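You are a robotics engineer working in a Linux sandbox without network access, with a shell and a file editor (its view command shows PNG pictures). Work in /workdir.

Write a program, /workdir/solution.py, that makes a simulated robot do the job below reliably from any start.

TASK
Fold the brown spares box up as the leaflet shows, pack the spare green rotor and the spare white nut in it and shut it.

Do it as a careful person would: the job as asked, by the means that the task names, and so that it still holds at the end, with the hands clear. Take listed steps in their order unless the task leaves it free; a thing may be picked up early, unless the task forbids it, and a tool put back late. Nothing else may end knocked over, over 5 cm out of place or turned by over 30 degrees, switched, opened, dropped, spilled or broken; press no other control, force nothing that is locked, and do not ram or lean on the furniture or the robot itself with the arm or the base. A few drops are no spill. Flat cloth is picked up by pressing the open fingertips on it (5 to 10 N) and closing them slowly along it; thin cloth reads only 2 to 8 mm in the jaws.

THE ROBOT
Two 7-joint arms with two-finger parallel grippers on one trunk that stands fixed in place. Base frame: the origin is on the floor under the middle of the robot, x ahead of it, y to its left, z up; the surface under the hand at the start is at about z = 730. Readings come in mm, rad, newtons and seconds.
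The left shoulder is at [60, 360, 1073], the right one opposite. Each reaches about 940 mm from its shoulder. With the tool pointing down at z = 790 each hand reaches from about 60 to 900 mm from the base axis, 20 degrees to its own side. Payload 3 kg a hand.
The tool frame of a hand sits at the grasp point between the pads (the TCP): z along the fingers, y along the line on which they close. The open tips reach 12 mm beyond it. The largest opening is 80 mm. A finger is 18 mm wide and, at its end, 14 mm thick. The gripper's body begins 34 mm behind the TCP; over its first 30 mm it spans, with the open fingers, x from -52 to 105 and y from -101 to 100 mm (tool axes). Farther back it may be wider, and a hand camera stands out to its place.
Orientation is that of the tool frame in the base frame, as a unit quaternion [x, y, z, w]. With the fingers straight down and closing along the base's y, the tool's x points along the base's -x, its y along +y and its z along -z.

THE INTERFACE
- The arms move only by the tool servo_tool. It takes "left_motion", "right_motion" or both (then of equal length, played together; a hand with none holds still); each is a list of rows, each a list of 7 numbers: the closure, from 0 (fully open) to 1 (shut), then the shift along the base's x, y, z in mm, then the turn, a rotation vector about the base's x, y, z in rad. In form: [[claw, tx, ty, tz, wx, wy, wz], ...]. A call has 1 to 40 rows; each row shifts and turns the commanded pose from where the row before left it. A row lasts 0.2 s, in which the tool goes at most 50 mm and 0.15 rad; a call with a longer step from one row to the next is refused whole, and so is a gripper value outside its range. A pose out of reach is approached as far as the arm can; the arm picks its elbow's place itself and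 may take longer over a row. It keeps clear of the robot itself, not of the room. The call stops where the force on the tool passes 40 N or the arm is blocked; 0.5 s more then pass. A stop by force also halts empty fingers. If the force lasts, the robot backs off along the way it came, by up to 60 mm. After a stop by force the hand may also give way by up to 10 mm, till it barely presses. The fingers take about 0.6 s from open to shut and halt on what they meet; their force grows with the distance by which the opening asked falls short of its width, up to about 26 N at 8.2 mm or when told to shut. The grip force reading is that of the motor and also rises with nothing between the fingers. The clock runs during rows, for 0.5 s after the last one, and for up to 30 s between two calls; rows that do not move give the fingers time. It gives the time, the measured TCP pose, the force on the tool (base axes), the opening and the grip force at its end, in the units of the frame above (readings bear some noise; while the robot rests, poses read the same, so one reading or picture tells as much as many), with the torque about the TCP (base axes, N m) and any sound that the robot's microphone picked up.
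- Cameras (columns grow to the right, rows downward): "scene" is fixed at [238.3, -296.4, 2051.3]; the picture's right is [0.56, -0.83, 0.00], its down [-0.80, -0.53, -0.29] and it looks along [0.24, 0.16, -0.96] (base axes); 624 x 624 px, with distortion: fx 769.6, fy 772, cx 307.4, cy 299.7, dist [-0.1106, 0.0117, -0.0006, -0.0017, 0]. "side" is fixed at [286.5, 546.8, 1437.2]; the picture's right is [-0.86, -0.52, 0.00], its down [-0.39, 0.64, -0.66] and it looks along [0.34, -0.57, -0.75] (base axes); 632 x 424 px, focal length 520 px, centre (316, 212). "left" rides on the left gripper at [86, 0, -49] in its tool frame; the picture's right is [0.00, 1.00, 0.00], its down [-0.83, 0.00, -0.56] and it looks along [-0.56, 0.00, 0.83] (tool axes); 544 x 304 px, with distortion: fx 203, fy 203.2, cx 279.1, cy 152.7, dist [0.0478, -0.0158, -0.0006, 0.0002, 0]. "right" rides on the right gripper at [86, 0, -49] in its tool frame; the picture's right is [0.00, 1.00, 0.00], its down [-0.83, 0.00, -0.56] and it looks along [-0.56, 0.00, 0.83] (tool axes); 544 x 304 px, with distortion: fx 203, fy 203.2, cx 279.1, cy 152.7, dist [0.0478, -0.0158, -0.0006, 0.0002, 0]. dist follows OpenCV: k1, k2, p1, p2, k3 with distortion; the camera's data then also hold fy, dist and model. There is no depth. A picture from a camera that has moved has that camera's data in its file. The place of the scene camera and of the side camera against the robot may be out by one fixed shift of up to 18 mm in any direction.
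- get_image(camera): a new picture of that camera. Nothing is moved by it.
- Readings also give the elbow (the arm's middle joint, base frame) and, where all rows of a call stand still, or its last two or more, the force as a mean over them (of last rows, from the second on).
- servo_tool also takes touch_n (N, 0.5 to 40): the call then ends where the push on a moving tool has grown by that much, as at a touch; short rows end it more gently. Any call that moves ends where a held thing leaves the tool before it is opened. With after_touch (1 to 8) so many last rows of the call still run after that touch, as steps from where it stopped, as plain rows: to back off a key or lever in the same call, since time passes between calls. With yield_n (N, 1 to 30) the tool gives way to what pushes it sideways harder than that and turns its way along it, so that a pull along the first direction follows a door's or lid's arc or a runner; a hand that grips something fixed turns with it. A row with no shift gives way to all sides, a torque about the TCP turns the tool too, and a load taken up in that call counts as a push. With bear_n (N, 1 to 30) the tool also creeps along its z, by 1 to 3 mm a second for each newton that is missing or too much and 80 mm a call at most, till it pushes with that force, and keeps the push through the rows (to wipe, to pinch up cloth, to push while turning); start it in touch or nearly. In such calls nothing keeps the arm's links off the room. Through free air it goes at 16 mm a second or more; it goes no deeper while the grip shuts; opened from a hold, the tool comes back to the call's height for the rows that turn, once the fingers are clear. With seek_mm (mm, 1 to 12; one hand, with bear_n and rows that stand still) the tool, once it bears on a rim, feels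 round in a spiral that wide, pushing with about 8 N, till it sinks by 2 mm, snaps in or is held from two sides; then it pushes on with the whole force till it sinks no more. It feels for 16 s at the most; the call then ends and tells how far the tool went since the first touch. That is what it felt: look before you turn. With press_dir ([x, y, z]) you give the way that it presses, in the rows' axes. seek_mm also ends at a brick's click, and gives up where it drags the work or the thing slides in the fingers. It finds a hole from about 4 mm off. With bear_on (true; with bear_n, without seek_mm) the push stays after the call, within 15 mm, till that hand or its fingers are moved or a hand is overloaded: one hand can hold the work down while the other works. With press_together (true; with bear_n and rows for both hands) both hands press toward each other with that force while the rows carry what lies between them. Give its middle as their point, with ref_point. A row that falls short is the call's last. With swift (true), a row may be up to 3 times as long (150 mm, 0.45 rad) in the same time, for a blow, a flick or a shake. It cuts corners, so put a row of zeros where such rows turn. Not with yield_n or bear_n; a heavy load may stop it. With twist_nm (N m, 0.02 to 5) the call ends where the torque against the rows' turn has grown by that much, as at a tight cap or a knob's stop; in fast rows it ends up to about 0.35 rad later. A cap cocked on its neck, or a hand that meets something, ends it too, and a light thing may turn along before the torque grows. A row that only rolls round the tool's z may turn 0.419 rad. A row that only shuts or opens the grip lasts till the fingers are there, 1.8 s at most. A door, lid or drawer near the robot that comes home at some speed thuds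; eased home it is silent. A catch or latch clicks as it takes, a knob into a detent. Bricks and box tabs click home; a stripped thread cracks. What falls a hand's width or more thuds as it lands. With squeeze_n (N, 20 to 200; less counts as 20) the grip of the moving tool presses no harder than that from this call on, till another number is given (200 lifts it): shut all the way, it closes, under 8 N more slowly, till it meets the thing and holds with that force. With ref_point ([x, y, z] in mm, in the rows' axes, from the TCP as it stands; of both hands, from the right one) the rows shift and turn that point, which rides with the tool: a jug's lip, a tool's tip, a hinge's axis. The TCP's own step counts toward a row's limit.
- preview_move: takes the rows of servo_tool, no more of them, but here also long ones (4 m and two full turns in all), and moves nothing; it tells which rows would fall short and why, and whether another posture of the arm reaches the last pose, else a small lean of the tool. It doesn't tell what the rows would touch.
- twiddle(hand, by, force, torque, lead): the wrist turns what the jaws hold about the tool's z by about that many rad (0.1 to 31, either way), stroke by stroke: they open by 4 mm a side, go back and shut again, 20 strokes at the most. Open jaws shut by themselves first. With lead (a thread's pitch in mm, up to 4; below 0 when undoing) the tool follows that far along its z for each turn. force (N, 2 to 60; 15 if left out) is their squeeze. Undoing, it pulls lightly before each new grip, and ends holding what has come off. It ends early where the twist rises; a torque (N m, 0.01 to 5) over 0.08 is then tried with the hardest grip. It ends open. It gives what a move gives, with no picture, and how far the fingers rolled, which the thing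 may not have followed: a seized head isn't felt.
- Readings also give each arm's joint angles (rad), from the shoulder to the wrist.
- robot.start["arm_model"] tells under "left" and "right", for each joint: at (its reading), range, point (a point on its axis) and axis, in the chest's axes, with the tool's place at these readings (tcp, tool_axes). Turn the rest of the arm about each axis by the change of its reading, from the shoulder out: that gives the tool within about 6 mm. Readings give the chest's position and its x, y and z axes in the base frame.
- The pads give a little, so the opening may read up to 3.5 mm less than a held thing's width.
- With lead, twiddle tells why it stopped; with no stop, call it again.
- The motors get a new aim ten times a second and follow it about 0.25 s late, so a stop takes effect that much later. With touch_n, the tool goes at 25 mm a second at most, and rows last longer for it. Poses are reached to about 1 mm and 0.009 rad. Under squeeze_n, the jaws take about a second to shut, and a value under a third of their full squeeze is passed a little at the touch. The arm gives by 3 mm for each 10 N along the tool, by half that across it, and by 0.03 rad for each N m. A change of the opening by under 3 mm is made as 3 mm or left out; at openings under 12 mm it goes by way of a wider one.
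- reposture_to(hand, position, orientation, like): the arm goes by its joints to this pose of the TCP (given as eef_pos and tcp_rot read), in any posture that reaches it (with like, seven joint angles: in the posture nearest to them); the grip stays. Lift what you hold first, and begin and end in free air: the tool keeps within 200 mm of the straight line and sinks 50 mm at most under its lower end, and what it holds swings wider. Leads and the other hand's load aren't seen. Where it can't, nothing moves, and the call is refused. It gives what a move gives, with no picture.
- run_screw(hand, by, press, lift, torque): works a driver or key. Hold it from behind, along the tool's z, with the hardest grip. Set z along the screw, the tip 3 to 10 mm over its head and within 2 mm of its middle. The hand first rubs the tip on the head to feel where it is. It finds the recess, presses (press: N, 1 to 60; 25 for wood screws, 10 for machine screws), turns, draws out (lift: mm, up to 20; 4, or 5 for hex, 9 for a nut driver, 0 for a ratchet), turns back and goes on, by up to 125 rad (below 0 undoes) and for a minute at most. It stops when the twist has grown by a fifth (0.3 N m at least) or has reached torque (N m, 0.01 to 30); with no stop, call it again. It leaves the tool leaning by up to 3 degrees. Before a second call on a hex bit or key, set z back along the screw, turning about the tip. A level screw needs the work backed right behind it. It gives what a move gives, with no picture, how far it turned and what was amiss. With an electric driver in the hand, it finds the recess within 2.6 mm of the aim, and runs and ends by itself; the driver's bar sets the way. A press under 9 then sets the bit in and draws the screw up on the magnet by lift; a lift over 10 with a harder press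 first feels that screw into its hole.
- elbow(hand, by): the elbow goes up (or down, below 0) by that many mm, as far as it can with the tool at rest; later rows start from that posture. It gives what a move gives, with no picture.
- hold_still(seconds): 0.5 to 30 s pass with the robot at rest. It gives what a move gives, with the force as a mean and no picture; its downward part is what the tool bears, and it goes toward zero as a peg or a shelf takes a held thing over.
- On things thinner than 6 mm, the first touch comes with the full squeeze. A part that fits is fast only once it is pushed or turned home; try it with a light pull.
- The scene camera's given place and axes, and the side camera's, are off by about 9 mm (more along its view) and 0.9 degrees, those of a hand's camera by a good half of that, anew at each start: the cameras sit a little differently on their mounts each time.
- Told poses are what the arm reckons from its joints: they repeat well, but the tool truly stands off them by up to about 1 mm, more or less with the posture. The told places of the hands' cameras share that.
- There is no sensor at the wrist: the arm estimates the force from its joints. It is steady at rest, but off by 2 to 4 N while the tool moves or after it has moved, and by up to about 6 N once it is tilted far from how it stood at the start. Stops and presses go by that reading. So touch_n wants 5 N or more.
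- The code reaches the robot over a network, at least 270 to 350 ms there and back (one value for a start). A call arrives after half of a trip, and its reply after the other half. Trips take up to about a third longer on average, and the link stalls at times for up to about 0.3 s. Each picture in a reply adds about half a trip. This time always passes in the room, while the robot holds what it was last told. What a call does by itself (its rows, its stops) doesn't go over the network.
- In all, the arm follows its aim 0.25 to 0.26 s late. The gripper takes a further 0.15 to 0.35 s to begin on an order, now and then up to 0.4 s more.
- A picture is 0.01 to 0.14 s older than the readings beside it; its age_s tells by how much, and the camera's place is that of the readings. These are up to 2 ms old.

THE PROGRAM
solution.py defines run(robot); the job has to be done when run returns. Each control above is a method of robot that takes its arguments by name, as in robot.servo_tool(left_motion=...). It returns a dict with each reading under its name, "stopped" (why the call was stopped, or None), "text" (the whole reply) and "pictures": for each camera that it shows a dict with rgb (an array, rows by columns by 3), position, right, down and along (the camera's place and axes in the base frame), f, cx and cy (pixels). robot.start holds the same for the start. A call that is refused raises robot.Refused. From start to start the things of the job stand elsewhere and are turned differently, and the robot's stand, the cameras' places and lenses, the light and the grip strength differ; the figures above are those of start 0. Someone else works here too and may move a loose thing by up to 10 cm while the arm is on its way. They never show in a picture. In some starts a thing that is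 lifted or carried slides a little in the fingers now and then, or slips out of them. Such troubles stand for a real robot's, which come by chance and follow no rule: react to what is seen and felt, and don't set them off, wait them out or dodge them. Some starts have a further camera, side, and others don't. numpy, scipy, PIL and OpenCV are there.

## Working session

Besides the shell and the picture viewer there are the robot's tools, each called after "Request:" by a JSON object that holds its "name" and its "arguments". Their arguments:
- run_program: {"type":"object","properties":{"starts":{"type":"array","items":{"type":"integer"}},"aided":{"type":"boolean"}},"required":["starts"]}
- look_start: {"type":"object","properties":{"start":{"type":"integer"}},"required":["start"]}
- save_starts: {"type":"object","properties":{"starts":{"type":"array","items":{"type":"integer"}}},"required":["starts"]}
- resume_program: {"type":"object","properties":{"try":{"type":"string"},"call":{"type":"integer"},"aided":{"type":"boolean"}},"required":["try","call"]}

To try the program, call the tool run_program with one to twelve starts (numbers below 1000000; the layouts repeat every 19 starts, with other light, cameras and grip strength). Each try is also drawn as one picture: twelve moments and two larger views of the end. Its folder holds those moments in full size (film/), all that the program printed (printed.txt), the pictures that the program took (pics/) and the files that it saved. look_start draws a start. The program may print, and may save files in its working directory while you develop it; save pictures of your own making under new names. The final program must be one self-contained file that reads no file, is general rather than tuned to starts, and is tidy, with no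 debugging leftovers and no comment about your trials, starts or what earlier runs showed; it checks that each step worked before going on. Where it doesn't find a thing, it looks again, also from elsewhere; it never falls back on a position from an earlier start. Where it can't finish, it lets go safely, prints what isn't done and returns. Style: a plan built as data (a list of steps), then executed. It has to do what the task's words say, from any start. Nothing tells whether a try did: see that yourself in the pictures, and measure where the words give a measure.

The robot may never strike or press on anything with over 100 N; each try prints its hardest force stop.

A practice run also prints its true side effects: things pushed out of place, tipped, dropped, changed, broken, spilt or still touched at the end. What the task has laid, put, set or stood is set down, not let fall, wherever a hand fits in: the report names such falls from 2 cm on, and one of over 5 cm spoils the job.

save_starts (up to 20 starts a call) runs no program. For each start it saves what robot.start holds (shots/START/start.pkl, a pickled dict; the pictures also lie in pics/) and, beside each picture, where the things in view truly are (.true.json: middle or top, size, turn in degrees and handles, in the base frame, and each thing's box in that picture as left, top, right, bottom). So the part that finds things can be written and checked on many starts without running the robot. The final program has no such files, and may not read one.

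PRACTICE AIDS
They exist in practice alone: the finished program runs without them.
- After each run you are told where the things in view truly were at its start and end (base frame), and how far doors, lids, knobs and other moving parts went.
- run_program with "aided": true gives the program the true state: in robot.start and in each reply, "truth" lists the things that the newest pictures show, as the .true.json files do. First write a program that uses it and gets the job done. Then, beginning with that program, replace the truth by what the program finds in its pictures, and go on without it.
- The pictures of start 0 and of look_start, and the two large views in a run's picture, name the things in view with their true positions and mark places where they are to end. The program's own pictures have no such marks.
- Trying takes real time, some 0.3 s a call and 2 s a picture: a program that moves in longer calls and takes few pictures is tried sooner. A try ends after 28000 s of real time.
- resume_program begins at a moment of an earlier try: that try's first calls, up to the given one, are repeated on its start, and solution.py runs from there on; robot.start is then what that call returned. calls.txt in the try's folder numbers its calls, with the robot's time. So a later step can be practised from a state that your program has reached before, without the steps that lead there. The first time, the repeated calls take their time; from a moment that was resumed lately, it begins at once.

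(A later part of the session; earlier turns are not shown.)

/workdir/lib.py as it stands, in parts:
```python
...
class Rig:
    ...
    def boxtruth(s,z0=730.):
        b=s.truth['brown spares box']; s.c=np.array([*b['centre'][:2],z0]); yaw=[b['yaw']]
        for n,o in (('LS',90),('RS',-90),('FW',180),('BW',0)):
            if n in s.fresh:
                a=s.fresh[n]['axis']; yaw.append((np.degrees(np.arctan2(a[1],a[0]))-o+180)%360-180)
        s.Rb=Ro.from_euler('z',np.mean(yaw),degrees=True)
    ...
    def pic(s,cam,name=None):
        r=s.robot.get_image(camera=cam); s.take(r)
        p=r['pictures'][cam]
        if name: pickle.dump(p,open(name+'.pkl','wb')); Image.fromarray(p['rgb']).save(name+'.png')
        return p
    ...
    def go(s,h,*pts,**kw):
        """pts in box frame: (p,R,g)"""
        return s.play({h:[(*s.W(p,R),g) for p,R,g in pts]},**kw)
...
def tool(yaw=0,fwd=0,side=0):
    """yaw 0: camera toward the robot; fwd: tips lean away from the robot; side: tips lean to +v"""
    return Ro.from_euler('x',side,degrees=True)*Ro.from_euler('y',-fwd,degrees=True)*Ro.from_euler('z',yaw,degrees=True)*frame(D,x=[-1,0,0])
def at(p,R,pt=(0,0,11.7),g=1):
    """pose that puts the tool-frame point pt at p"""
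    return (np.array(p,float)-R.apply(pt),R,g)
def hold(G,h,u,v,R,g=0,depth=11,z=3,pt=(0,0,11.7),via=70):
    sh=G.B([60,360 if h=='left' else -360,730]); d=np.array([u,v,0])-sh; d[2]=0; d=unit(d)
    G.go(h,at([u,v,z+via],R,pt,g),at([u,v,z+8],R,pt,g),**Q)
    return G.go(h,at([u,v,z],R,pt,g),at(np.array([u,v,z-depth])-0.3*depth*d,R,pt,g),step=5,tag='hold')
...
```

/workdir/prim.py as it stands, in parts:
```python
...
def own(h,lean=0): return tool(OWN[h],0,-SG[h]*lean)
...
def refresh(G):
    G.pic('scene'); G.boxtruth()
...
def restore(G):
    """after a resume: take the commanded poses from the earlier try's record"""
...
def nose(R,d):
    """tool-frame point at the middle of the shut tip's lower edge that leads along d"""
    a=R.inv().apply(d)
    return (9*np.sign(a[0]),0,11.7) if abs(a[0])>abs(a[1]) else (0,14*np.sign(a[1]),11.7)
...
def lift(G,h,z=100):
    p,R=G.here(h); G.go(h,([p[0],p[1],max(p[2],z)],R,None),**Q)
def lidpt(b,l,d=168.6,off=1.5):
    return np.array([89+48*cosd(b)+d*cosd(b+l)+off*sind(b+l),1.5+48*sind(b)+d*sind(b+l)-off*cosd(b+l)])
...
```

```bash
cd /workdir; ls; cat solution.py; echo ------; cat prim.py; echo ------; cat lib.py
```

```text
__pycache__
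card.py
kin.py
lib.py
my
pics
prim.py
runs
shots
solution.py
start0
import sys; sys.path.insert(0,'/workdir')
from prim import *
def run(robot):
    G=Rig(robot); restore(G); refresh(G)
    G.rel('right',[0,0,-4],tag='more')
    G.go('left',at([0,380,100],own('left')),at([0,380,100],tool(0)),**Q)
    flip(G,'left',(0,305.6),(0,1),40.4,tool(0),'FL',[100,145],R2=own('left',12))
    lift(G,'right',130); G.go('right',at([0,-100,130],own('right')),**Q)
    hold(G,'right',0,-92,own('right',10),depth=11,z=51); G.boxtruth()
    lid_up(G)
------
from lib import *
OWN={'left':-90,'right':90}
SG={'left':1,'right':-1}
def own(h,lean=0): return tool(OWN[h],0,-SG[h]*lean)
def park(G,h):
    p,R=G.here(h)
    G.go(h,([p[0],p[1],max(p[2],110)],R,None),**Q)
    G.play({h:[(np.array([420,SG[h]*430,950.]),own(h),None)]},**Q)
def refresh(G):
    G.pic('scene'); G.boxtruth()
def drag(G,x,y,yaw=0,gain=1.0,step=10,depth=7):
    spots={'left':np.array([0,230,3.]),'right':np.array([0,-40,3.])}; Rn=Ro.from_euler('z',yaw,degrees=True)
    def P(h,dz,k=0):
        a=G.W(spots[h]); b=np.array([x,y,730.])+Rn.apply(spots[h])
        return at(a+(b-a)*k+[0,0,dz],own(h))
    G.play({h:[P(h,80),P(h,8)] for h in HANDS},**Q)
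    G.play({h:[P(h,-depth)] for h in HANDS},step=5,tag='press')
    G.play({h:[P(h,-depth,gain)] for h in HANDS},step=step,tag='drag')
    G.play({h:[P(h,60,gain)] for h in HANDS},**Q); G.boxtruth(); log('  box at',G.c,G.Rb.as_rotvec(degrees=True)[2])
def heel(G,h,H,o,L,R,dl=7,gap=0.7,top=30,path=None):
    H=np.array(H,float); o=np.array([*o,0.]); pt=(0,14*ysign(R,-o),11.7)
    def P(s,z): return at(np.r_[H,z]+o*s,R,pt,1)
    G.go(h,P(L-22,70),P(L-22,8),**Q)
    G.go(h,P(L-22,0.5),step=3,**Q)
    zc=G.B(G.meas(h)[0])[2]-11.7
    G.go(h,P(L-22,9),P(L+5,9),P(L+5,zc-3+gap+1.5),step=10,**Q)
    z=zc-3+gap+1.5
    for j in range(3):
        e=G.B(G.meas(h)[0])[2]-11.7-(zc-3+gap)
        if abs(e)<0.25: break
        z-=e; G.go(h,P(L+5,z),step=4,**Q)
    r=G.go(h,P(L-1,z),P(L-dl,z+0.5),step=3,tag=f'press zc{zc:.1f} e{e:.1f}')
    edge=(G.B(G.meas(h)[0])-P(0,0)[0])@o; log(f'  edge {edge:.1f}')
    way=path or [(L*cosd(a)-L-5.5,L*sind(a)+0.5) for a in np.linspace(0,top,6)]
    G.go(h,*[P(edge+a,z+b) for a,b in way],step=10,tag='arc')
    G.go(h,P(L+6,way[-1][1]),P(L+6,8),P(L+6,z+1.3),step=12,tag='off')
    return edge,z
def sweep(G,h,H,o,L,R,name,stops,eng=7,face='y'):
    H=np.array(H,float); o=np.array([*o,0.]); r=L-eng
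    pt=(0,14*ysign(R,-o),11.7) if face=='y' else (9*xsign(R,-o),0,11.7)
    def P(s,z): return at(np.r_[H,z]+o*s,R,pt,1)
    def A(a):
        if a<=85: return P(L*cosd(a)+1.5*sind(a)-3,max(4,1.5+L*sind(a)-eng))
        return P(r*cosd(a)-1.0*sind(a),1.5+r*sind(a)-1.5*cosd(a)-2*max(0,-cosd(a)))
    a0=G.truth[name]['now']; p,_=G.here(h)
    G.go(h,(p*[1,1,0]+[0,0,max(p[2],L*sind(a0)+20)],R,1),P(L*cosd(a0)+10,L*sind(a0)+10),P(L*cosd(a0)+10,max(4,1.5+L*sind(a0)-eng)),**Q)
    for a1 in stops:
        G.go(h,*[A(a) for a in np.linspace(a0,a1,int(abs(a1-a0)/8)+2)[1:]],step=10,tag=f'{a1}'); a0=a1
    G.go(h,*[A(a) for a in np.arange(a0,88,-12)],P(22,L-3),P(22,80),step=12,tag='free')



def ear(G,h,su,sv,name,r=36,zt=9,w=58):
    o=np.array([su,0,0.]); e=np.array([0,sv,0.]); g=1-w/80
    def A(a,back=0,z=zt):
        d=cosd(a)*e-sind(a)*o; n=-sind(a)*e-cosd(a)*o
        return at(o*96.5+e*86+(r-w/2)*d-n*(1.5+9+back)+[0,0,z],frame(D,x=-n),g=g)
    def S(u,d,w,z=zt): return at(o*u+e*(86+9-d)+[0,0,z],own(h),g=1-w/80)
    p,R=G.here(h)
    G.go(h,(p*[1,1,0]+[0,0,max(p[2],90)],R,g),A(0,22,90),A(0,22),A(0,12),**Q)
    G.go(h,*[A(a) for a in np.linspace(0,90,15)],step=12,tag=f'{name}90')
    G.go(h,S(90,30,w),step=8,tag='slide')
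    G.go(h,S(90,30,30),tag='half')
    G.go(h,S(96,30,30),S(96,30,0),S(96,30,0),S(96,30,0),S(96,30,0),squeeze_n=20,tag='pinch')
    G.go(h,S(96,30,30),S(90,30,w),S(90,30,w),S(90,30,w),S(90,-8,w),S(90,-8,w,80),step=15,tag='free')

def chain(fw,wt,iw,d,off=1.5):
    """(v,z) of the point d along the inner wall, on its outer face"""
    p=np.array([-89,1.5]); t=0
    for a,L in ((fw,48),(wt,7),(iw,d)):
        t+=a; p=p+L*np.array([-cosd(t),sind(t)])
    return p+off*np.array([-sind(t),-cosd(t)])

def ear2(G,h,su,sv,name,end=-72,z=36):
    R=own(h)
    def S(u,v,z=z): return at([su*u,sv*v,z],R)
    p,_=G.here(h)
    G.go(h,(p*[1,1,0]+[0,0,max(p[2],100)],R,1),S(142,128,90),S(142,128),**Q)
    G.go(h,S(115,130),S(95,130),S(78,124),S(64,113),S(55,99),step=12,tag=name+' a')
    G.go(h,S(52,-end+9),step=8,tag=name)
    G.go(h,S(55,99),S(60,125),S(60,135,90),step=15,tag='free')

def restore(G):
    """after a resume: take the commanded poses from the earlier try's record"""
    import glob
    t=G.r['t']; best=None
    for f in sorted(glob.glob('/workdir/runs/*/data.pkl'),reverse=True):
        with open(f,'rb') as fh:
            while True:
                try: r,c,tag=pickle.load(fh)
                except EOFError: break
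                if abs(r['t']-t)<1.0 and all(np.linalg.norm(np.array(r[h+'_eef_pos'])-G.r[h+'_eef_pos'])<0.6 for h in HANDS): best=c; break
        if best: break
    if best:
        for h in HANDS: G.cmd[h]=(best[h][0],Ro.from_quat(best[h][1]))
    else: log('no record')
    for h in HANDS:
        if np.linalg.norm(G.r[h+'_force'])<7: G.cmd[h]=G.meas(h)

def nose(R,d):
    """tool-frame point at the middle of the shut tip's lower edge that leads along d"""
    a=R.inv().apply(d)
    return (9*np.sign(a[0]),0,11.7) if abs(a[0])>abs(a[1]) else (0,14*np.sign(a[1]),11.7)
def flip(G,h,H,o,L,R,name,stops,top=62,pre=5.5,eng=7,dig=2,R2=None):
    """lift a flat panel by its edge and sweep it over"""
    H=np.array(H,float); o=np.array([*o,0.]); pt=nose(R,-o); gap=0.7
    def P(s,z): return at(np.r_[H,z]+o*s,R,pt,1)
    p,_=G.here(h)
    G.go(h,(p*[1,1,0]+[0,0,max(p[2],90)],G.here(h)[1],1),P(L-22,80),P(L-22,8),**Q)
    G.go(h,P(L-22,0.5),step=3,**Q)
    zc=G.B(G.meas(h)[0])[2]-11.7
    z=zc-3+gap+1.5
    G.go(h,P(L-22,9),P(L+6,9),P(L+6,z),step=10,**Q)
    for j in range(3):
        e=G.B(G.meas(h)[0])[2]-11.7-(zc-3+gap)
        if abs(e)<0.25: break
        z-=e; G.go(h,P(L+6,z),step=4,**Q)
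    G.go(h,P(L-1,z),P(L-7,z+0.5),step=3,tag=f'{name} press zc{zc:.1f} e{e:.1f}')
    edge=(G.B(G.meas(h)[0])-P(0,0)[0])@o; d=edge-L; log(f'  edge {d:+.1f}')
    G.go(h,*[P(d+(L-pre)*cosd(a),z+(L-pre/3)*sind(a)) for a in np.linspace(0,top,9)],step=10,tag='arc')
    a0=0.575*top-7; r=L-eng
    def A(a):
        if a<=85: return P(d+L*cosd(a)+1.5*sind(a)-3,1.5+L*sind(a)-eng)
        return P(d+r*cosd(a)-1.0*sind(a),1.5+r*sind(a)-1.5*cosd(a)-dig*max(0,-cosd(a)))
    off=P(d+L+8,L*sind(top))
    far=P(d+L+25,L*sind(top))
    if R2 is not None: R=R2; pt=nose(R,-o)
    G.go(h,off,far,P(d+L+25,L*sind(top)),P(d+L+8,1.5+L*sind(a0)-eng),step=15,tag='off')
    for a1 in stops:
        G.go(h,*[A(a) for a in np.linspace(a0,a1,int(abs(a1-a0)/10)+2)],step=10,tag=f'{a1}'); a0=a1
    G.go(h,*[A(a) for a in np.arange(a0,88,-15)],P(d+15,L-3),P(d+15,80),step=14,tag='free')
def lift(G,h,z=100):
    p,R=G.here(h); G.go(h,([p[0],p[1],max(p[2],z)],R,None),**Q)
def lidpt(b,l,d=168.6,off=1.5):
    return np.array([89+48*cosd(b)+d*cosd(b+l)+off*sind(b+l),1.5+48*sind(b)+d*sind(b+l)-off*cosd(b+l)])
def lid_up(G,h='left'):
    R=tool(0); pt=nose(R,[0,-1,0]); gap=0.7
    def P(v,z): return at([0,v,z],R,pt,1)
    lift(G,h); G.go(h,P(335,90),P(335,8),**Q)
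    z=2.0; G.go(h,P(330,z),step=5,**Q)
    for j in range(3):
        e=G.B(G.meas(h)[0])[2]-11.7-gap
        if abs(e)<0.25: break
        z-=e; G.go(h,P(330,z),step=4,**Q)
    G.go(h,P(310,z),P(302,z+.5),step=4,tag='lid press')
    r=216.6+1.5-6
    for a0,a1 in ((0,15),(15,35),(35,60)):
        G.go(h,*[P(89+r*cosd(a),z+r*sind(a)) for a in np.linspace(a0,a1,6)],step=14,tag=f'arc{a1}')
    G.go(h,P(240,170),P(320,130),P(330,100),step=25,tag='off')
------
import numpy as np, pickle, cv2, json
from scipy.spatial.transform import Rotation as Ro, Slerp
from PIL import Image
from kin import hand_gap,hand_pts,Arm,arm_gap
import card
np.set_printoptions(precision=1,suppress=True,linewidth=200)
rad=np.radians
def sind(a): return np.sin(np.radians(a))
def cosd(a): return np.cos(np.radians(a))
def unit(v):
    v=np.array(v,float); return v/np.linalg.norm(v)
def frame(z,y=None,x=None):
    z=unit(z)
    if y is not None:
        y=np.array(y,float); y=unit(y-z*(y@z)); return Ro.from_matrix(np.c_[np.cross(y,z),y,z])
    x=np.array(x,float); x=unit(x-z*(x@z)); return Ro.from_matrix(np.c_[x,np.cross(z,x),z])
def project(pic,P):
    P=np.atleast_2d(P)-pic['position']
    z=P@pic['along']; x=P@pic['right']/z; y=P@pic['down']/z
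    d=pic.get('dist')
    if d is not None:
        k1,k2,p1,p2,k3=d; r2=x*x+y*y; k=1+k1*r2+k2*r2*r2+k3*r2**3
        x,y=x*k+2*p1*x*y+p2*(r2+2*x*x), y*k+p1*(r2+2*y*y)+2*p2*x*y
    return np.c_[pic['cx']+pic['f']*x,pic['cy']+pic.get('fy',pic['f'])*y]
HANDS=('left','right')
SHORT={'left side':'LS','right side':'RS','left front ear':'LF','right front ear':'RF','left back ear':'LB','right back ear':'RB','front wall':'FW','wall top':'WT','inner wall':'IW','back wall':'BW','lid':'LID','left lid wing':'LW','right lid wing':'RW','lid flap':'FL'}
def I(v): return ','.join(str(int(round(x))) for x in v)
class Stop(Exception): pass
def log(*a):
    with open('log.txt','a') as f: print(*a,file=f)
class Rig:
    def __init__(s,robot):
        s.robot=robot; s.r=robot.start; s.truth={}; s.n=0; s.fresh={}; s.strict=True; s.both=False; s.told={}; s.w=110
        s.cmd={h:s.meas(h) for h in HANDS}
        s.g={h:float(np.clip(round(1-s.r[h+'_gripper_width']/80,2),0,1)) for h in HANDS}
        s.arms={h:Arm(pickle.load(open('/workdir/shots/0/start.pkl','rb')),h) for h in HANDS}
        s.take(s.r); s.c=np.zeros(3); s.Rb=Ro.identity()
    def take(s,r):
        s.fresh={}
        for t in r.get('truth') or []:
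            n=t['name'].replace('brown spares box ',''); n=SHORT.get(n,n); s.truth[n]=t; s.fresh[n]=t
    def boxtruth(s,z0=730.):
        b=s.truth['brown spares box']; s.c=np.array([*b['centre'][:2],z0]); yaw=[b['yaw']]
        for n,o in (('LS',90),('RS',-90),('FW',180),('BW',0)):
            if n in s.fresh:
                a=s.fresh[n]['axis']; yaw.append((np.degrees(np.arctan2(a[1],a[0]))-o+180)%360-180)
        s.Rb=Ro.from_euler('z',np.mean(yaw),degrees=True)
    def meas(s,h): return np.array(s.r[h+'_eef_pos'],float), Ro.from_quat(s.r[h+'_tcp_rot'])
    def W(s,p,R=None):
        q=s.c+s.Rb.apply(np.array(p,float))
        return q if R is None else (q,s.Rb*R)
    def B(s,p): return s.Rb.inv().apply(np.array(p,float)-s.c)
    def pic(s,cam,name=None):
        r=s.robot.get_image(camera=cam); s.take(r)
        p=r['pictures'][cam]
        if name: pickle.dump(p,open(name+'.pkl','wb')); Image.fromarray(p['rgb']).save(name+'.png')
        return p
    def news(s,n):
        a=s.fresh[n]['now']
        if abs(a-s.told.get(n,0))>=1: s.told[n]=a; return True
    def angles(s):
        b=s.fresh.get('brown spares box')
        return ' '.join(f"{n}={s.fresh[n]['now']:.0f}" for n in SHORT.values() if n in s.fresh and s.news(n))+(f" box={I(s.B(b['centre']))} y{b['yaw']:.0f}"+(f" t{b['tilt']}" if b['tilt'] else '') if b else '')
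    def ang(s): return {n:s.truth[n]['now'] for n in SHORT.values() if n in s.truth}
    def near(s):
        b=s.truth.get('brown spares box'); o=''
        g,n=arm_gap(s.arms,{h:s.r[h+'_joint angles'] for h in HANDS})
        if g<25: o=f' {n}{g:.0f}'
        if not b: return o
        c=np.array([*b['centre'][:2],730.]); Rb=Ro.from_euler('z',b['yaw'],degrees=True).inv()
        for h in HANDS:
            p,R=s.meas(h); d=card.clearance(s.ang(),Rb.apply(p-c),(Rb*R).as_matrix(),s.r[h+'_gripper_width'],2)
            o+=''.join(f" {h[0].upper()}:{k}{v:.0f}" for k,v in d.items() if not k.startswith('tip'))
        return o
    def state(s,hs=HANDS):
        o=''
        for h in hs:
            m=s.meas(h); o+=f" {h[0].upper()} {I(s.B(m[0]))} e {I(s.Rb.inv().apply(m[0]-s.cmd[h][0]))} F {I(s.Rb.inv().apply(s.r[h+'_force']))}"+(f" w{s.r[h+'_gripper_width']:.1f} f{s.r[h+'_finger_force']:.0f}" if 0.3<s.r[h+'_gripper_width']<79 else '')
        return o
    def play(s,paths,step=40,turn=0.12,tag='',quiet=False,**kw):
        """paths: hand -> list of (pos,R,g) in the base frame; equal length"""
        n=len(next(iter(paths.values()))); rows={h:[] for h in paths}; cur={h:s.cmd[h] for h in paths}; ends={h:[] for h in paths}
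        for i in range(n):
            k=1
            for h in paths:
                p,R,g=paths[h][i]; d=p-cur[h][0]; w=(R*cur[h][1].inv()).as_rotvec()
                k=max(k,int(np.ceil(np.linalg.norm(d)/step-1e-6)),int(np.ceil(np.linalg.norm(w)/turn-1e-6)))
            for h in paths:
                p,R,g=paths[h][i]; d=p-cur[h][0]; w=(R*cur[h][1].inv()).as_rotvec()
                if g is not None: s.g[h]=g
                for j in range(k):
                    rows[h].append([float(s.g[h]),*map(float,d/k),*map(float,w/k)]); ends[h].append((cur[h][0]+d*(j+1)/k,Ro.from_rotvec(w*(j+1)/k)*cur[h][1]))
                cur[h]=(p,R)
        N=len(next(iter(rows.values())))
        for a in range(N):
            S=[(*(ends[h][a] if h in paths else s.cmd[h]),80*(1-(rows[h][a][0] if h in paths else s.g[h]))) for h in HANDS]
            if np.linalg.norm(S[0][0]-S[1][0])<300:
                gap=hand_gap(*[(p,R.as_matrix(),w) for p,R,w in S])
                if gap<2: raise Stop(f'hands meet {gap:.0f} at {s.B(S[0][0])} {s.B(S[1][0])}')
        for a in range(0,N,40):
            r=s.robot.servo_tool(**{h+'_motion':rows[h][a:a+40] for h in paths},**kw); s.r=r; s.take(r); s.n+=1
            for h in paths: s.cmd[h]=ends[h][min(N,a+40)-1]
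            with open('data.pkl','ab') as f: pickle.dump(({k:v for k,v in r.items() if k not in('pictures','text')},{h:(s.cmd[h][0],s.cmd[h][1].as_quat()) for h in HANDS},tag),f)
            extra=[l for l in r['text'].split('\n') if not l.startswith(('t:','left_','right_','chest ','left joints allow','stops so far','right joints allow'))]
            if not quiet or extra or r['stopped']: log(f"[{r['t']:.0f}] {tag}",s.state(HANDS if s.both else list(paths)),*[x[:s.w] for x in extra],'|',s.angles(),s.near())
            bad=False
            if 'out of reach' in r['text'] and s.strict: raise Stop(r['text'][-400:])
            if r['stopped'] and ('limit' in r['stopped'] or 'measured one' in r['text']):
                for h in HANDS: s.cmd[h]=s.meas(h)
            for h in paths:
                m=s.meas(h)
                if r['stopped'] or 'bear_n' in kw or np.linalg.norm(m[0]-s.cmd[h][0])>20 or (m[1]*s.cmd[h][1].inv()).magnitude()>0.1: s.cmd[h]=m; bad=True
            if bad and 'bear_n' not in kw: break
        return r
    def go(s,h,*pts,**kw):
        """pts in box frame: (p,R,g)"""
        return s.play({h:[(*s.W(p,R),g) for p,R,g in pts]},**kw)
    def go2(s,L,Rr,**kw):
        return s.play({'left':[(*s.W(p,R),g) for p,R,g in L],'right':[(*s.W(p,R),g) for p,R,g in Rr]},**kw)
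    def here(s,h): return s.B(s.cmd[h][0]), s.Rb.inv()*s.cmd[h][1]
    def rel(s,h,d,g=None,**kw):
        p,R=s.here(h); return s.go(h,(p+np.array(d,float),R,g),**kw)

D=[0,0,-1]
Q=dict(quiet=True)
def tool(yaw=0,fwd=0,side=0):
    """yaw 0: camera toward the robot; fwd: tips lean away from the robot; side: tips lean to +v"""
    return Ro.from_euler('x',side,degrees=True)*Ro.from_euler('y',-fwd,degrees=True)*Ro.from_euler('z',yaw,degrees=True)*frame(D,x=[-1,0,0])
def at(p,R,pt=(0,0,11.7),g=1):
    """pose that puts the tool-frame point pt at p"""
    return (np.array(p,float)-R.apply(pt),R,g)
def hold(G,h,u,v,R,g=0,depth=11,z=3,pt=(0,0,11.7),via=70):
    sh=G.B([60,360 if h=='left' else -360,730]); d=np.array([u,v,0])-sh; d[2]=0; d=unit(d)
    G.go(h,at([u,v,z+via],R,pt,g),at([u,v,z+8],R,pt,g),**Q)
    return G.go(h,at([u,v,z],R,pt,g),at(np.array([u,v,z-depth])-0.3*depth*d,R,pt,g),step=5,tag='hold')
def settle(G,h,pose,**kw):
    """go, then cancel the measured height error"""
    G.go(h,pose,**{**kw,'quiet':True}); p,R,g=pose
    e=G.B(G.meas(h)[0])-p
    return np.array([0,0,-e[2]])
def ysign(R,d): return np.sign(R.apply([0,1,0])@np.array(d,float))
def xsign(R,d): return np.sign(R.apply([1,0,0])@np.array(d,float))
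```

Request:
{"name": "resume_program", "arguments": {"try": "055_start0", "call": 153, "aided": true}}

```text
start 0: the program ran to its end; ended at 365 s after 30 calls; force stops 0; side effects: spares box roll is still touched; picture: runs/056_start0/film.png
truly, at the start (base frame, mm): brown spares box middle [541.0, -29.0, 731.0], turned -7.0 degrees; spare green rotor middle [562.0, -396.0, 746.0], turned -139.0 degrees; brown spares box inside top [541.0, -27.0, 733.0], turned -7.0 degrees; spare white nut middle [550.0, -301.0, 743.0], turned -169.0 degrees; brown spares box right side middle [661.0, -43.0, 731.0], turned to 0.0 degrees (shut 90.0, open 0.0); brown spares box right back ear middle [674.0, 69.0, 731.0], turned to 0.0 degrees (shut 90.0, open 0.0); brown spares box back wall middle [554.0, 83.0, 731.0], turned to -0.0 degrees (shut 90.0, open 0.0); brown spares box right front ear middle [647.0, -157.0, 731.0], turned to -0.0 degrees (shut 90.0, open 0.0); brown spares box front wall middle [528.0, -142.0, 731.0], turned to -0.0 degrees (shut 90.0, open 0.0); brown spares box wall top middle [525.0, -169.0, 731.0], turned to -0.0 degrees (shut 90.0, open 0.0); brown spares box left side middle [421.0, -15.0, 731.0], turned to 0.0 degrees (shut 90.0, open 0.0); brown spares box right lid wing middle [677.0, 181.0, 731.0], turned to 0.0 degrees (shut 90.0, open 0.0); spares box leaflet middle [903.0, -4.0, 863.0], turned -87.0 degrees; brown spares box lid middle [567.0, 191.0, 731.0], turned to 0.0 degrees (shut 90.0, open 0.0); brown spares box inner wall middle [521.0, -196.0, 731.0], turned to 0.0 degrees (shut 90.0, open 0.0); brown spares box left back ear middle [435.0, 97.0, 731.0], turned to 0.0 degrees (shut 90.0,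 open 0.0)
truly, at the end (base frame, mm): brown spares box middle [476.0, 18.0, 732.0], turned -1.0 degrees; spare green rotor middle [562.0, -396.0, 746.0], turned -139.0 degrees; brown spares box inside top [476.0, 19.0, 733.0], turned -1.0 degrees; spare white nut middle [550.0, -301.0, 743.0], turned -169.0 degrees; brown spares box wall top middle [474.0, -68.0, 780.0], turned to 89.6 degrees (shut 90.0, open 0.0); brown spares box front wall middle [474.0, -72.0, 756.0], turned to 89.4 degrees (shut 90.0, open 0.0); brown spares box inner wall middle [474.0, -65.0, 756.0], turned to 89.5 degrees (shut 90.0, open 0.0); brown spares box lid flap middle [484.0, 322.0, 778.0], turned to 76.7 degrees (shut 90.0, open 0.0); brown spares box left front ear middle [407.0, -67.0, 756.0], turned to 89.6 degrees (shut 90.0, open 0.0); brown spares box right side middle [573.0, 15.0, 756.0], turned to 89.2 degrees (shut 90.0, open 0.0); brown spares box left side middle [379.0, 20.0, 756.0], turned to 89.2 degrees (shut 90.0, open 0.0); brown spares box lid middle [482.0, 238.0, 745.0], turned to 9.5 degrees (shut 90.0, open 0.0); brown spares box left lid wing middle [392.0, 240.0, 764.0], turned to 97.2 degrees (shut 90.0, open 0.0); brown spares box right lid wing middle [573.0, 236.0, 764.0], turned to 90.8 degrees (shut 90.0, open 0.0); brown spares box right back ear middle [551.0, 113.0, 756.0], turned to 64.3 degrees (shut 90.0, open 0.0); brown spares box left back ear middle [406.0, 117.0, 756.0], turned to 64.3 degrees (shut 90.0, open 0.0)
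truly, parts that move: brown spares box right side turns from 90 (shut) to 0 (open) degrees: 0 at the start, 0 to 89.2 on the way, 89.2 at the end; brown spares box right back ear turns from 90 (shut) to 0 (open) degrees: 0 at the start, -2.4 to 126.7 on the way, 64.3 at the end; brown spares box back wall turns from 90 (shut) to 0 (open) degrees: -0 at the start, -0.1 to 7.2 on the way, 7.2 at the end; brown spares box right front ear turns from 90 (shut) to 0 (open) degrees: -0 at the start, -0 to -0 on the way, -0 at the end; brown spares box front wall turns from 90 (shut) to 0 (open) degrees: -0 at the start, -0 to 90.2 on the way, 89.4 at the end; brown spares box wall top turns from 90 (shut) to 0 (open) degrees: -0 at the start, -0 to 89.6 on the way, 89.6 at the end; brown spares box left side turns from 90 (shut) to 0 (open) degrees: 0 at the start, 0 to 89.2 on the way, 89.2 at the end; brown spares box right lid wing turns from 90 (shut) to 0 (open) degrees: 0 at the start, 0 to 172 on the way, 90.8 at the end
```

```bash
cd /workdir; my/L; ls runs/056_start0 runs/056_start0/film
```

```text
/workdir/runs/056_start0
[304] more  R 1,186,17 e 5,2,16 F 1,-3,23 w47.5 f0 | LS=89 RS=89 LB=64 RB=64 FW=89 WT=90 IW=90 LW=97 RW=91 box=0,0,2 y-2 
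[319] FL press zc2.9 e0.3  L 1,357,13 e 1,4,1 F 0,11,0 |  box=0,0,2 y-2 
  edge -3.1
[322] arc  L 1,335,48 e 1,2,3 F -1,5,6 | FL=64 box=0,0,2 y-2 
[327] off  L 0,362,23 e 0,0,0 F -2,-1,0 | FL=30 box=0,0,2 y-2 
[330] 100  L 1,308,44 e 1,1,1 F -1,2,2 | FL=105 box=0,0,2 y-2 
[332] 145  L 1,287,31 e 1,1,1 F -3,1,3 | FL=148 box=0,0,2 y-2 
[334] free  L 0,329,89 e 0,0,0 F -1,-1,0 | FL=77 box=0,0,2 y-2 
[342] hold  R 0,-94,62 e 3,2,10 F 0,-1,23 | LF=90 box=-1,-1,2 y-1 
[354] lid press  L 1,318,12 e 1,2,0 F -3,5,0 | FL=110 box=0,0,2 y-1  L:fing-FL-6
[356] arc15  L 1,310,67 e 1,2,0 F -3,4,1 | LID=11 FL=93 box=0,-1,1 y-1  L:fing-FL2
[359] arc35  L 0,277,133 e 0,0,0 F 0,0,0 | BW=7 LID=31 FL=78 box=0,-1,4 y-1 t2  L:fing-FL-2
[362] arc60  L 0,209,196 e 0,0,0 F 0,0,0 | LID=10 box=0,0,2 y-1 
[365] off  L 0,345,112 e 0,1,0 F 0,-2,2 |  box=0,0,2 y-1 
runs/056_start0:
calls.txt
data.pkl
film
film.png
log.txt
pics
printed.txt
solution.py

runs/056_start0/film:
00_210s.png
01_224s.png
02_238s.png
03_253s.png
04_269s.png
05_284s.png
06_302s.png
07_303s.png
08_319s.png
09_336s.png
10_354s.png
11_365s.png
```

View /workdir/runs/056_start0/film.png

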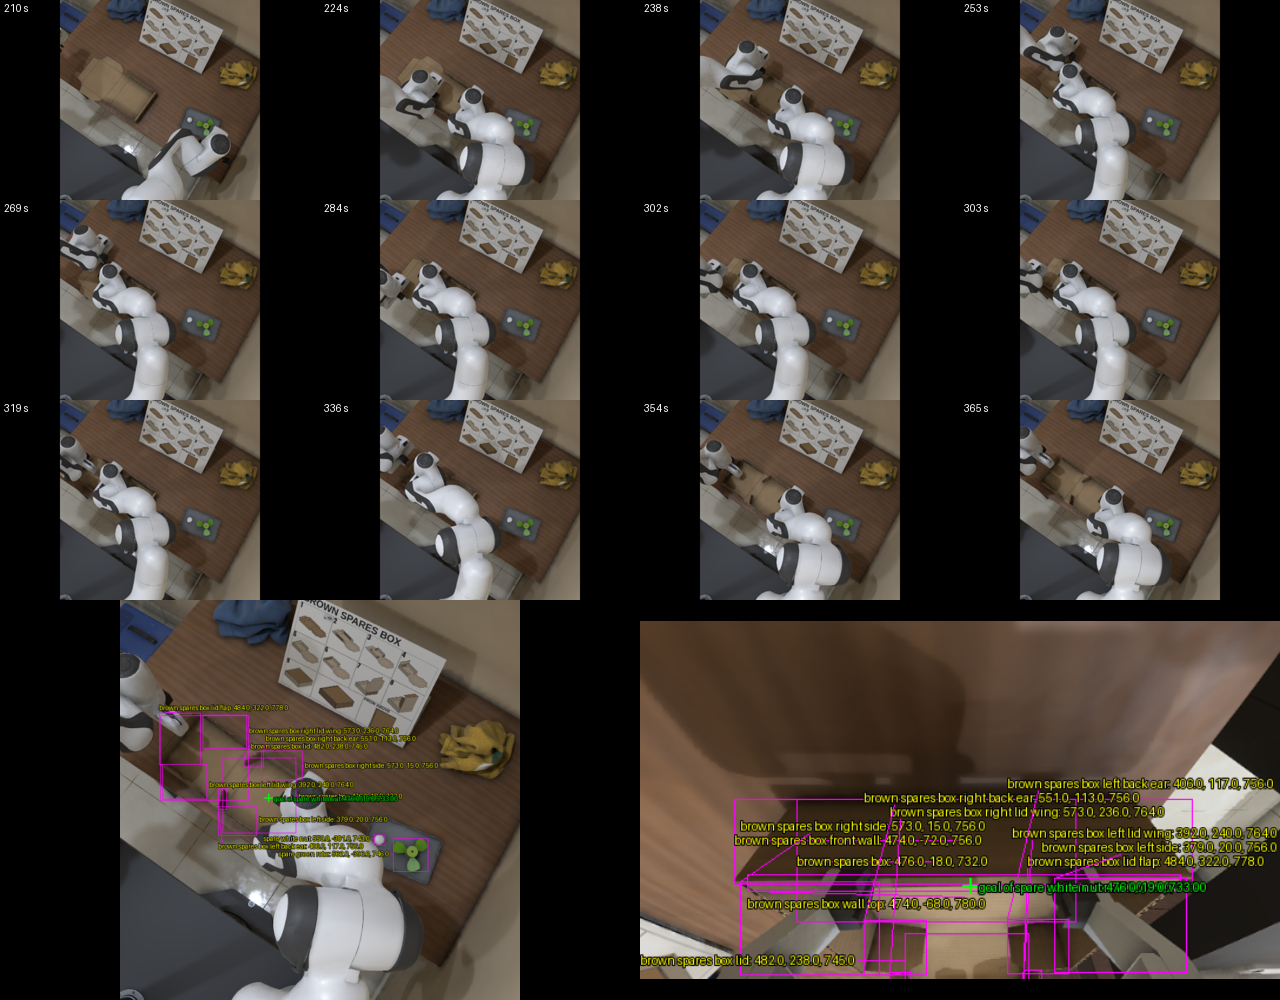

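```bash
cd /workdir; tail -3 runs/056_start0/calls.txt | cut -c1-200; cat > solution.py <<'E'
import sys; sys.path.insert(0,'/workdir')
from prim import *
def run(robot):
    G=Rig(robot); restore(G); refresh(G)
    lift(G,'right',110)
    hold(G,'right',-96.5,-40,own('right',10),depth=7,z=49.5,via=50); G.boxtruth()
    h='left'; R=tool(0); pt=nose(R,[0,-1,0])
    def P(v,z): return at([0,v,z],R,pt,1)
    def A(b,l,pre=4,eng=18):
        v,z=lidpt(b,l); e=b+l
        if e<=90: return P(v-pre,z-eng)
        return P(*lidpt(b,l,168.6-eng,1.5))
    G.go(h,P(330,60),P(325,10),**Q)
    G.go(h,A(0,10,0),A(0,12),step=5,tag='engage')
    G.go(h,*[A(0,l) for l in (15,20,25,30,35)],step=10,tag='0,35')
    for b0,b1 in ((0,15),(15,35),(35,55),(55,75),(75,90)):
        G.go(h,*[A(b,35) for b in np.linspace(b0,b1,5)],step=12,tag=f'{b1},35')
    G.pic('scene')
    G.go(h,*[A(b,35) for b in np.linspace(90,35,8)],P(260,160),step=20,tag='back')
    G.pic('scene')
E
```

```text
181 359.1 s servo_tool
182 362.1 s servo_tool
183 364.6 s servo_tool
```

Request:
{"name": "resume_program", "arguments": {"try": "056_start0", "call": 183, "aided": true}}

```text
start 0: the program ran to its end; ended at 395 s after 15 calls; force stops 0; side effects: none; picture: runs/057_start0/film.png
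truly, at the start (base frame, mm): brown spares box middle [541.0, -29.0, 731.0], turned -7.0 degrees; spare green rotor middle [562.0, -396.0, 746.0], turned -139.0 degrees; brown spares box inside top [541.0, -27.0, 733.0], turned -7.0 degrees; spare white nut middle [550.0, -301.0, 743.0], turned -169.0 degrees; brown spares box right side middle [661.0, -43.0, 731.0], turned to 0.0 degrees (shut 90.0, open 0.0); brown spares box right back ear middle [674.0, 69.0, 731.0], turned to 0.0 degrees (shut 90.0, open 0.0); brown spares box back wall middle [554.0, 83.0, 731.0], turned to -0.0 degrees (shut 90.0, open 0.0); brown spares box right front ear middle [647.0, -157.0, 731.0], turned to -0.0 degrees (shut 90.0, open 0.0); brown spares box front wall middle [528.0, -142.0, 731.0], turned to -0.0 degrees (shut 90.0, open 0.0); brown spares box wall top middle [525.0, -169.0, 731.0], turned to -0.0 degrees (shut 90.0, open 0.0); brown spares box left side middle [421.0, -15.0, 731.0], turned to 0.0 degrees (shut 90.0, open 0.0); brown spares box right lid wing middle [677.0, 181.0, 731.0], turned to 0.0 degrees (shut 90.0, open 0.0); spares box leaflet middle [903.0, -4.0, 863.0], turned -87.0 degrees; brown spares box lid middle [567.0, 191.0, 731.0], turned to 0.0 degrees (shut 90.0, open 0.0); brown spares box inner wall middle [521.0, -196.0, 731.0], turned to 0.0 degrees (shut 90.0, open 0.0); brown spares box left back ear middle [435.0, 97.0, 731.0], turned to 0.0 degrees (shut 90.0, open 0.0)
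truly, at the end (base frame, mm): brown spares box middle [473.0, -14.0, 732.0], turned -2.0 degrees; spare green rotor middle [562.0, -396.0, 746.0], turned -139.0 degrees; brown spares box inside top [473.0, -12.0, 733.0], turned -2.0 degrees; spare white nut middle [550.0, -301.0, 743.0], turned -169.0 degrees; brown spares box left side middle [377.0, -11.0, 756.0], turned to 89.2 degrees (shut 90.0, open 0.0); brown spares box left front ear middle [403.0, -98.0, 756.0], turned to 89.6 degrees (shut 90.0, open 0.0); brown spares box lid flap middle [482.0, 285.0, 793.0], turned to 76.1 degrees (shut 90.0, open 0.0); brown spares box left back ear middle [404.0, 86.0, 756.0], turned to 64.2 degrees (shut 90.0, open 0.0); brown spares box wall top middle [471.0, -100.0, 780.0], turned to 89.6 degrees (shut 90.0, open 0.0); brown spares box front wall middle [471.0, -103.0, 756.0], turned to 89.4 degrees (shut 90.0, open 0.0); brown spares box back wall middle [477.0, 99.0, 732.0], turned to -0.1 degrees (shut 90.0, open 0.0); brown spares box lid middle [480.0, 204.0, 752.0], turned to 14.5 degrees (shut 90.0, open 0.0); brown spares box right lid wing middle [572.0, 200.0, 771.0], turned to 90.8 degrees (shut 90.0, open 0.0); brown spares box left lid wing middle [390.0, 206.0, 771.0], turned to 97.2 degrees (shut 90.0, open 0.0); brown spares box right side middle [570.0, -17.0, 756.0], turned to 89.2 degrees (shut 90.0, open 0.0); brown spares box right back ear middle [549.0, 81.0, 756.0], turned to 64.2 degrees (shut 90.0, open 0.0)
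truly, parts that move: brown spares box right side turns from 90 (shut) to 0 (open) degrees: 0 at the start, 0 to 89.2 on the way, 89.2 at the end; brown spares box right back ear turns from 90 (shut) to 0 (open) degrees: 0 at the start, 0 to 64.3 on the way, 64.2 at the end; brown spares box back wall turns from 90 (shut) to 0 (open) degrees: -0 at the start, -2.2 to 7.2 on the way, -0.1 at the end; brown spares box right front ear turns from 90 (shut) to 0 (open) degrees: -0 at the start, -0 to -0 on the way, -0 at the end; brown spares box front wall turns from 90 (shut) to 0 (open) degrees: -0 at the start, -0 to 90.2 on the way, 89.4 at the end; brown spares box wall top turns from 90 (shut) to 0 (open) degrees: -0 at the start, -0 to 89.6 on the way, 89.6 at the end; brown spares box left side turns from 90 (shut) to 0 (open) degrees: 0 at the start, 0 to 89.2 on the way, 89.2 at the end; brown spares box right lid wing turns from 90 (shut) to 0 (open) degrees: 0 at the start, 0 to 90.8 on the way, 90.8 at the end
```

```bash
cd /workdir; my/L
```

```text
/workdir/runs/057_start0
[370] hold  R -98,-43,54 e 0,1,0 F 0,0,0 | LS=89 RS=89 LB=64 RB=64 BW=-2 LID=10 LW=97 RW=91 FL=77 box=-1,-1,2 y-2 
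[374] engage  L 1,312,29 e 1,0,0 F 0,-1,-2 |  box=0,-21,2 y-2  L:fing-FL-3 L:body-FL1
[376] 0,35  L 0,286,91 e 0,0,0 F -1,-1,0 | BW=-0 LID=17 box=0,-24,2 y-2 
[379] 15,35  L 1,255,135 e 1,0,0 F -1,-2,-2 | LID=14 box=-1,-31,2 y-2 
[382] 35,35  L 1,198,180 e 1,1,-1 F -1,-2,-1 |  box=-1,-31,2 y-2 
[384] 55,35  L 1,128,203 e 1,0,0 F 0,0,0 |  box=-1,-31,2 y-2 
[387] 75,35  L 1,66,200 e 1,1,-1 F -2,-1,-1 |  box=-1,-31,2 y-2 
[390] 90,35  L 0,18,185 e 0,0,-1 F -2,-2,-1 |  box=-1,-31,2 y-2 
[395] back  L 0,274,171 e 0,0,-1 F -1,-3,-1 | FW=89 WT=90 box=-1,-31,2 y-2 
```

```bash
cd /workdir; sed -i "s/own('right',10),depth=7,z=49.5/own('right',10),g=1,depth=7,z=49.5/" solution.py
```

```text
(no output)
```

Request:
{"name": "resume_program", "arguments": {"try": "056_start0", "call": 183, "aided": true}}

```text
start 0: the program ran to its end; ended at 395 s after 15 calls; force stops 0; side effects: spares box left side is still touched; picture: runs/058_start0/film.png
truly, at the start (base frame, mm): brown spares box middle [541.0, -29.0, 731.0], turned -7.0 degrees; spare green rotor middle [562.0, -396.0, 746.0], turned -139.0 degrees; brown spares box inside top [541.0, -27.0, 733.0], turned -7.0 degrees; spare white nut middle [550.0, -301.0, 743.0], turned -169.0 degrees; brown spares box right side middle [661.0, -43.0, 731.0], turned to 0.0 degrees (shut 90.0, open 0.0); brown spares box right back ear middle [674.0, 69.0, 731.0], turned to 0.0 degrees (shut 90.0, open 0.0); brown spares box back wall middle [554.0, 83.0, 731.0], turned to -0.0 degrees (shut 90.0, open 0.0); brown spares box right front ear middle [647.0, -157.0, 731.0], turned to -0.0 degrees (shut 90.0, open 0.0); brown spares box front wall middle [528.0, -142.0, 731.0], turned to -0.0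 degrees (shut 90.0, open 0.0); brown spares box wall top middle [525.0, -169.0, 731.0], turned to -0.0 degrees (shut 90.0, open 0.0); brown spares box left side middle [421.0, -15.0, 731.0], turned to 0.0 degrees (shut 90.0, open 0.0); brown spares box right lid wing middle [677.0, 181.0, 731.0], turned to 0.0 degrees (shut 90.0, open 0.0); spares box leaflet middle [903.0, -4.0, 863.0], turned -87.0 degrees; brown spares box lid middle [567.0, 191.0, 731.0], turned to 0.0 degrees (shut 90.0, open 0.0); brown spares box inner wall middle [521.0, -196.0, 731.0], turned to 0.0 degrees (shut 90.0, open 0.0); brown spares box left back ear middle [435.0, 97.0, 731.0], turned to 0.0 degrees (shut 90.0, open 0.0)
truly, at the end (base frame, mm): brown spares box middle [475.0, 15.0, 732.0], turned -2.0 degrees; spare green rotor middle [562.0, -396.0, 746.0], turned -139.0 degrees; brown spares box inside top [475.0, 17.0, 733.0], turned -2.0 degrees; spare white nut middle [550.0, -301.0, 743.0], turned -169.0 degrees; brown spares box left side middle [378.0, 18.0, 756.0], turned to 89.2 degrees (shut 90.0, open 0.0); brown spares box left front ear middle [404.0, -69.0, 756.0], turned to 89.6 degrees (shut 90.0, open 0.0); brown spares box lid flap middle [485.0, 302.0, 819.0], turned to 76.9 degrees (shut 90.0, open 0.0); brown spares box wall top middle [472.0, -71.0, 780.0], turned to 89.6 degrees (shut 90.0, open 0.0); brown spares box inner wall middle [472.0, -67.0, 756.0], turned to 89.5 degrees (shut 90.0, open 0.0); brown spares box front wall middle [472.0, -74.0, 756.0], turned to 89.4 degrees (shut 90.0, open 0.0); brown spares box left back ear middle [406.0, 115.0, 756.0], turned to 64.3 degrees (shut 90.0, open 0.0); brown spares box lid middle [482.0, 229.0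, 766.0], turned to 23.9 degrees (shut 90.0, open 0.0); brown spares box left lid wing middle [393.0, 227.0, 784.0], turned to 97.1 degrees (shut 90.0, open 0.0); brown spares box right lid wing middle [574.0, 221.0, 784.0], turned to 90.8 degrees (shut 90.0, open 0.0); brown spares box right front ear middle [540.0, -73.0, 756.0], turned to 89.6 degrees (shut 90.0, open 0.0); brown spares box back wall middle [479.0, 128.0, 731.0], turned to -0.0 degrees (shut 90.0, open 0.0)
truly, parts that move: brown spares box right side turns from 90 (shut) to 0 (open) degrees: 0 at the start, 0 to 89.2 on the way, 89.2 at the end; brown spares box right back ear turns from 90 (shut) to 0 (open) degrees: 0 at the start, 0 to 64.3 on the way, 64.3 at the end; brown spares box back wall turns from 90 (shut) to 0 (open) degrees: -0 at the start, -1.4 to 7.1 on the way, -0 at the end; brown spares box right front ear turns from 90 (shut) to 0 (open) degrees: -0 at the start, -0 to 89.6 on the way, 89.6 at the end; brown spares box front wall turns from 90 (shut) to 0 (open) degrees: -0 at the start, -0 to 89.4 on the way, 89.4 at the end; brown spares box wall top turns from 90 (shut) to 0 (open) degrees: -0 at the start, -0 to 89.6 on the way, 89.6 at the end; brown spares box left side turns from 90 (shut) to 0 (open) degrees: 0 at the start, 0 to 89.2 on the way, 89.2 at the end; brown spares box right lid wing turns from 90 (shut) to 0 (open) degrees: 0 at the start, 0 to 90.8 on the way, 90.8 at the end
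```

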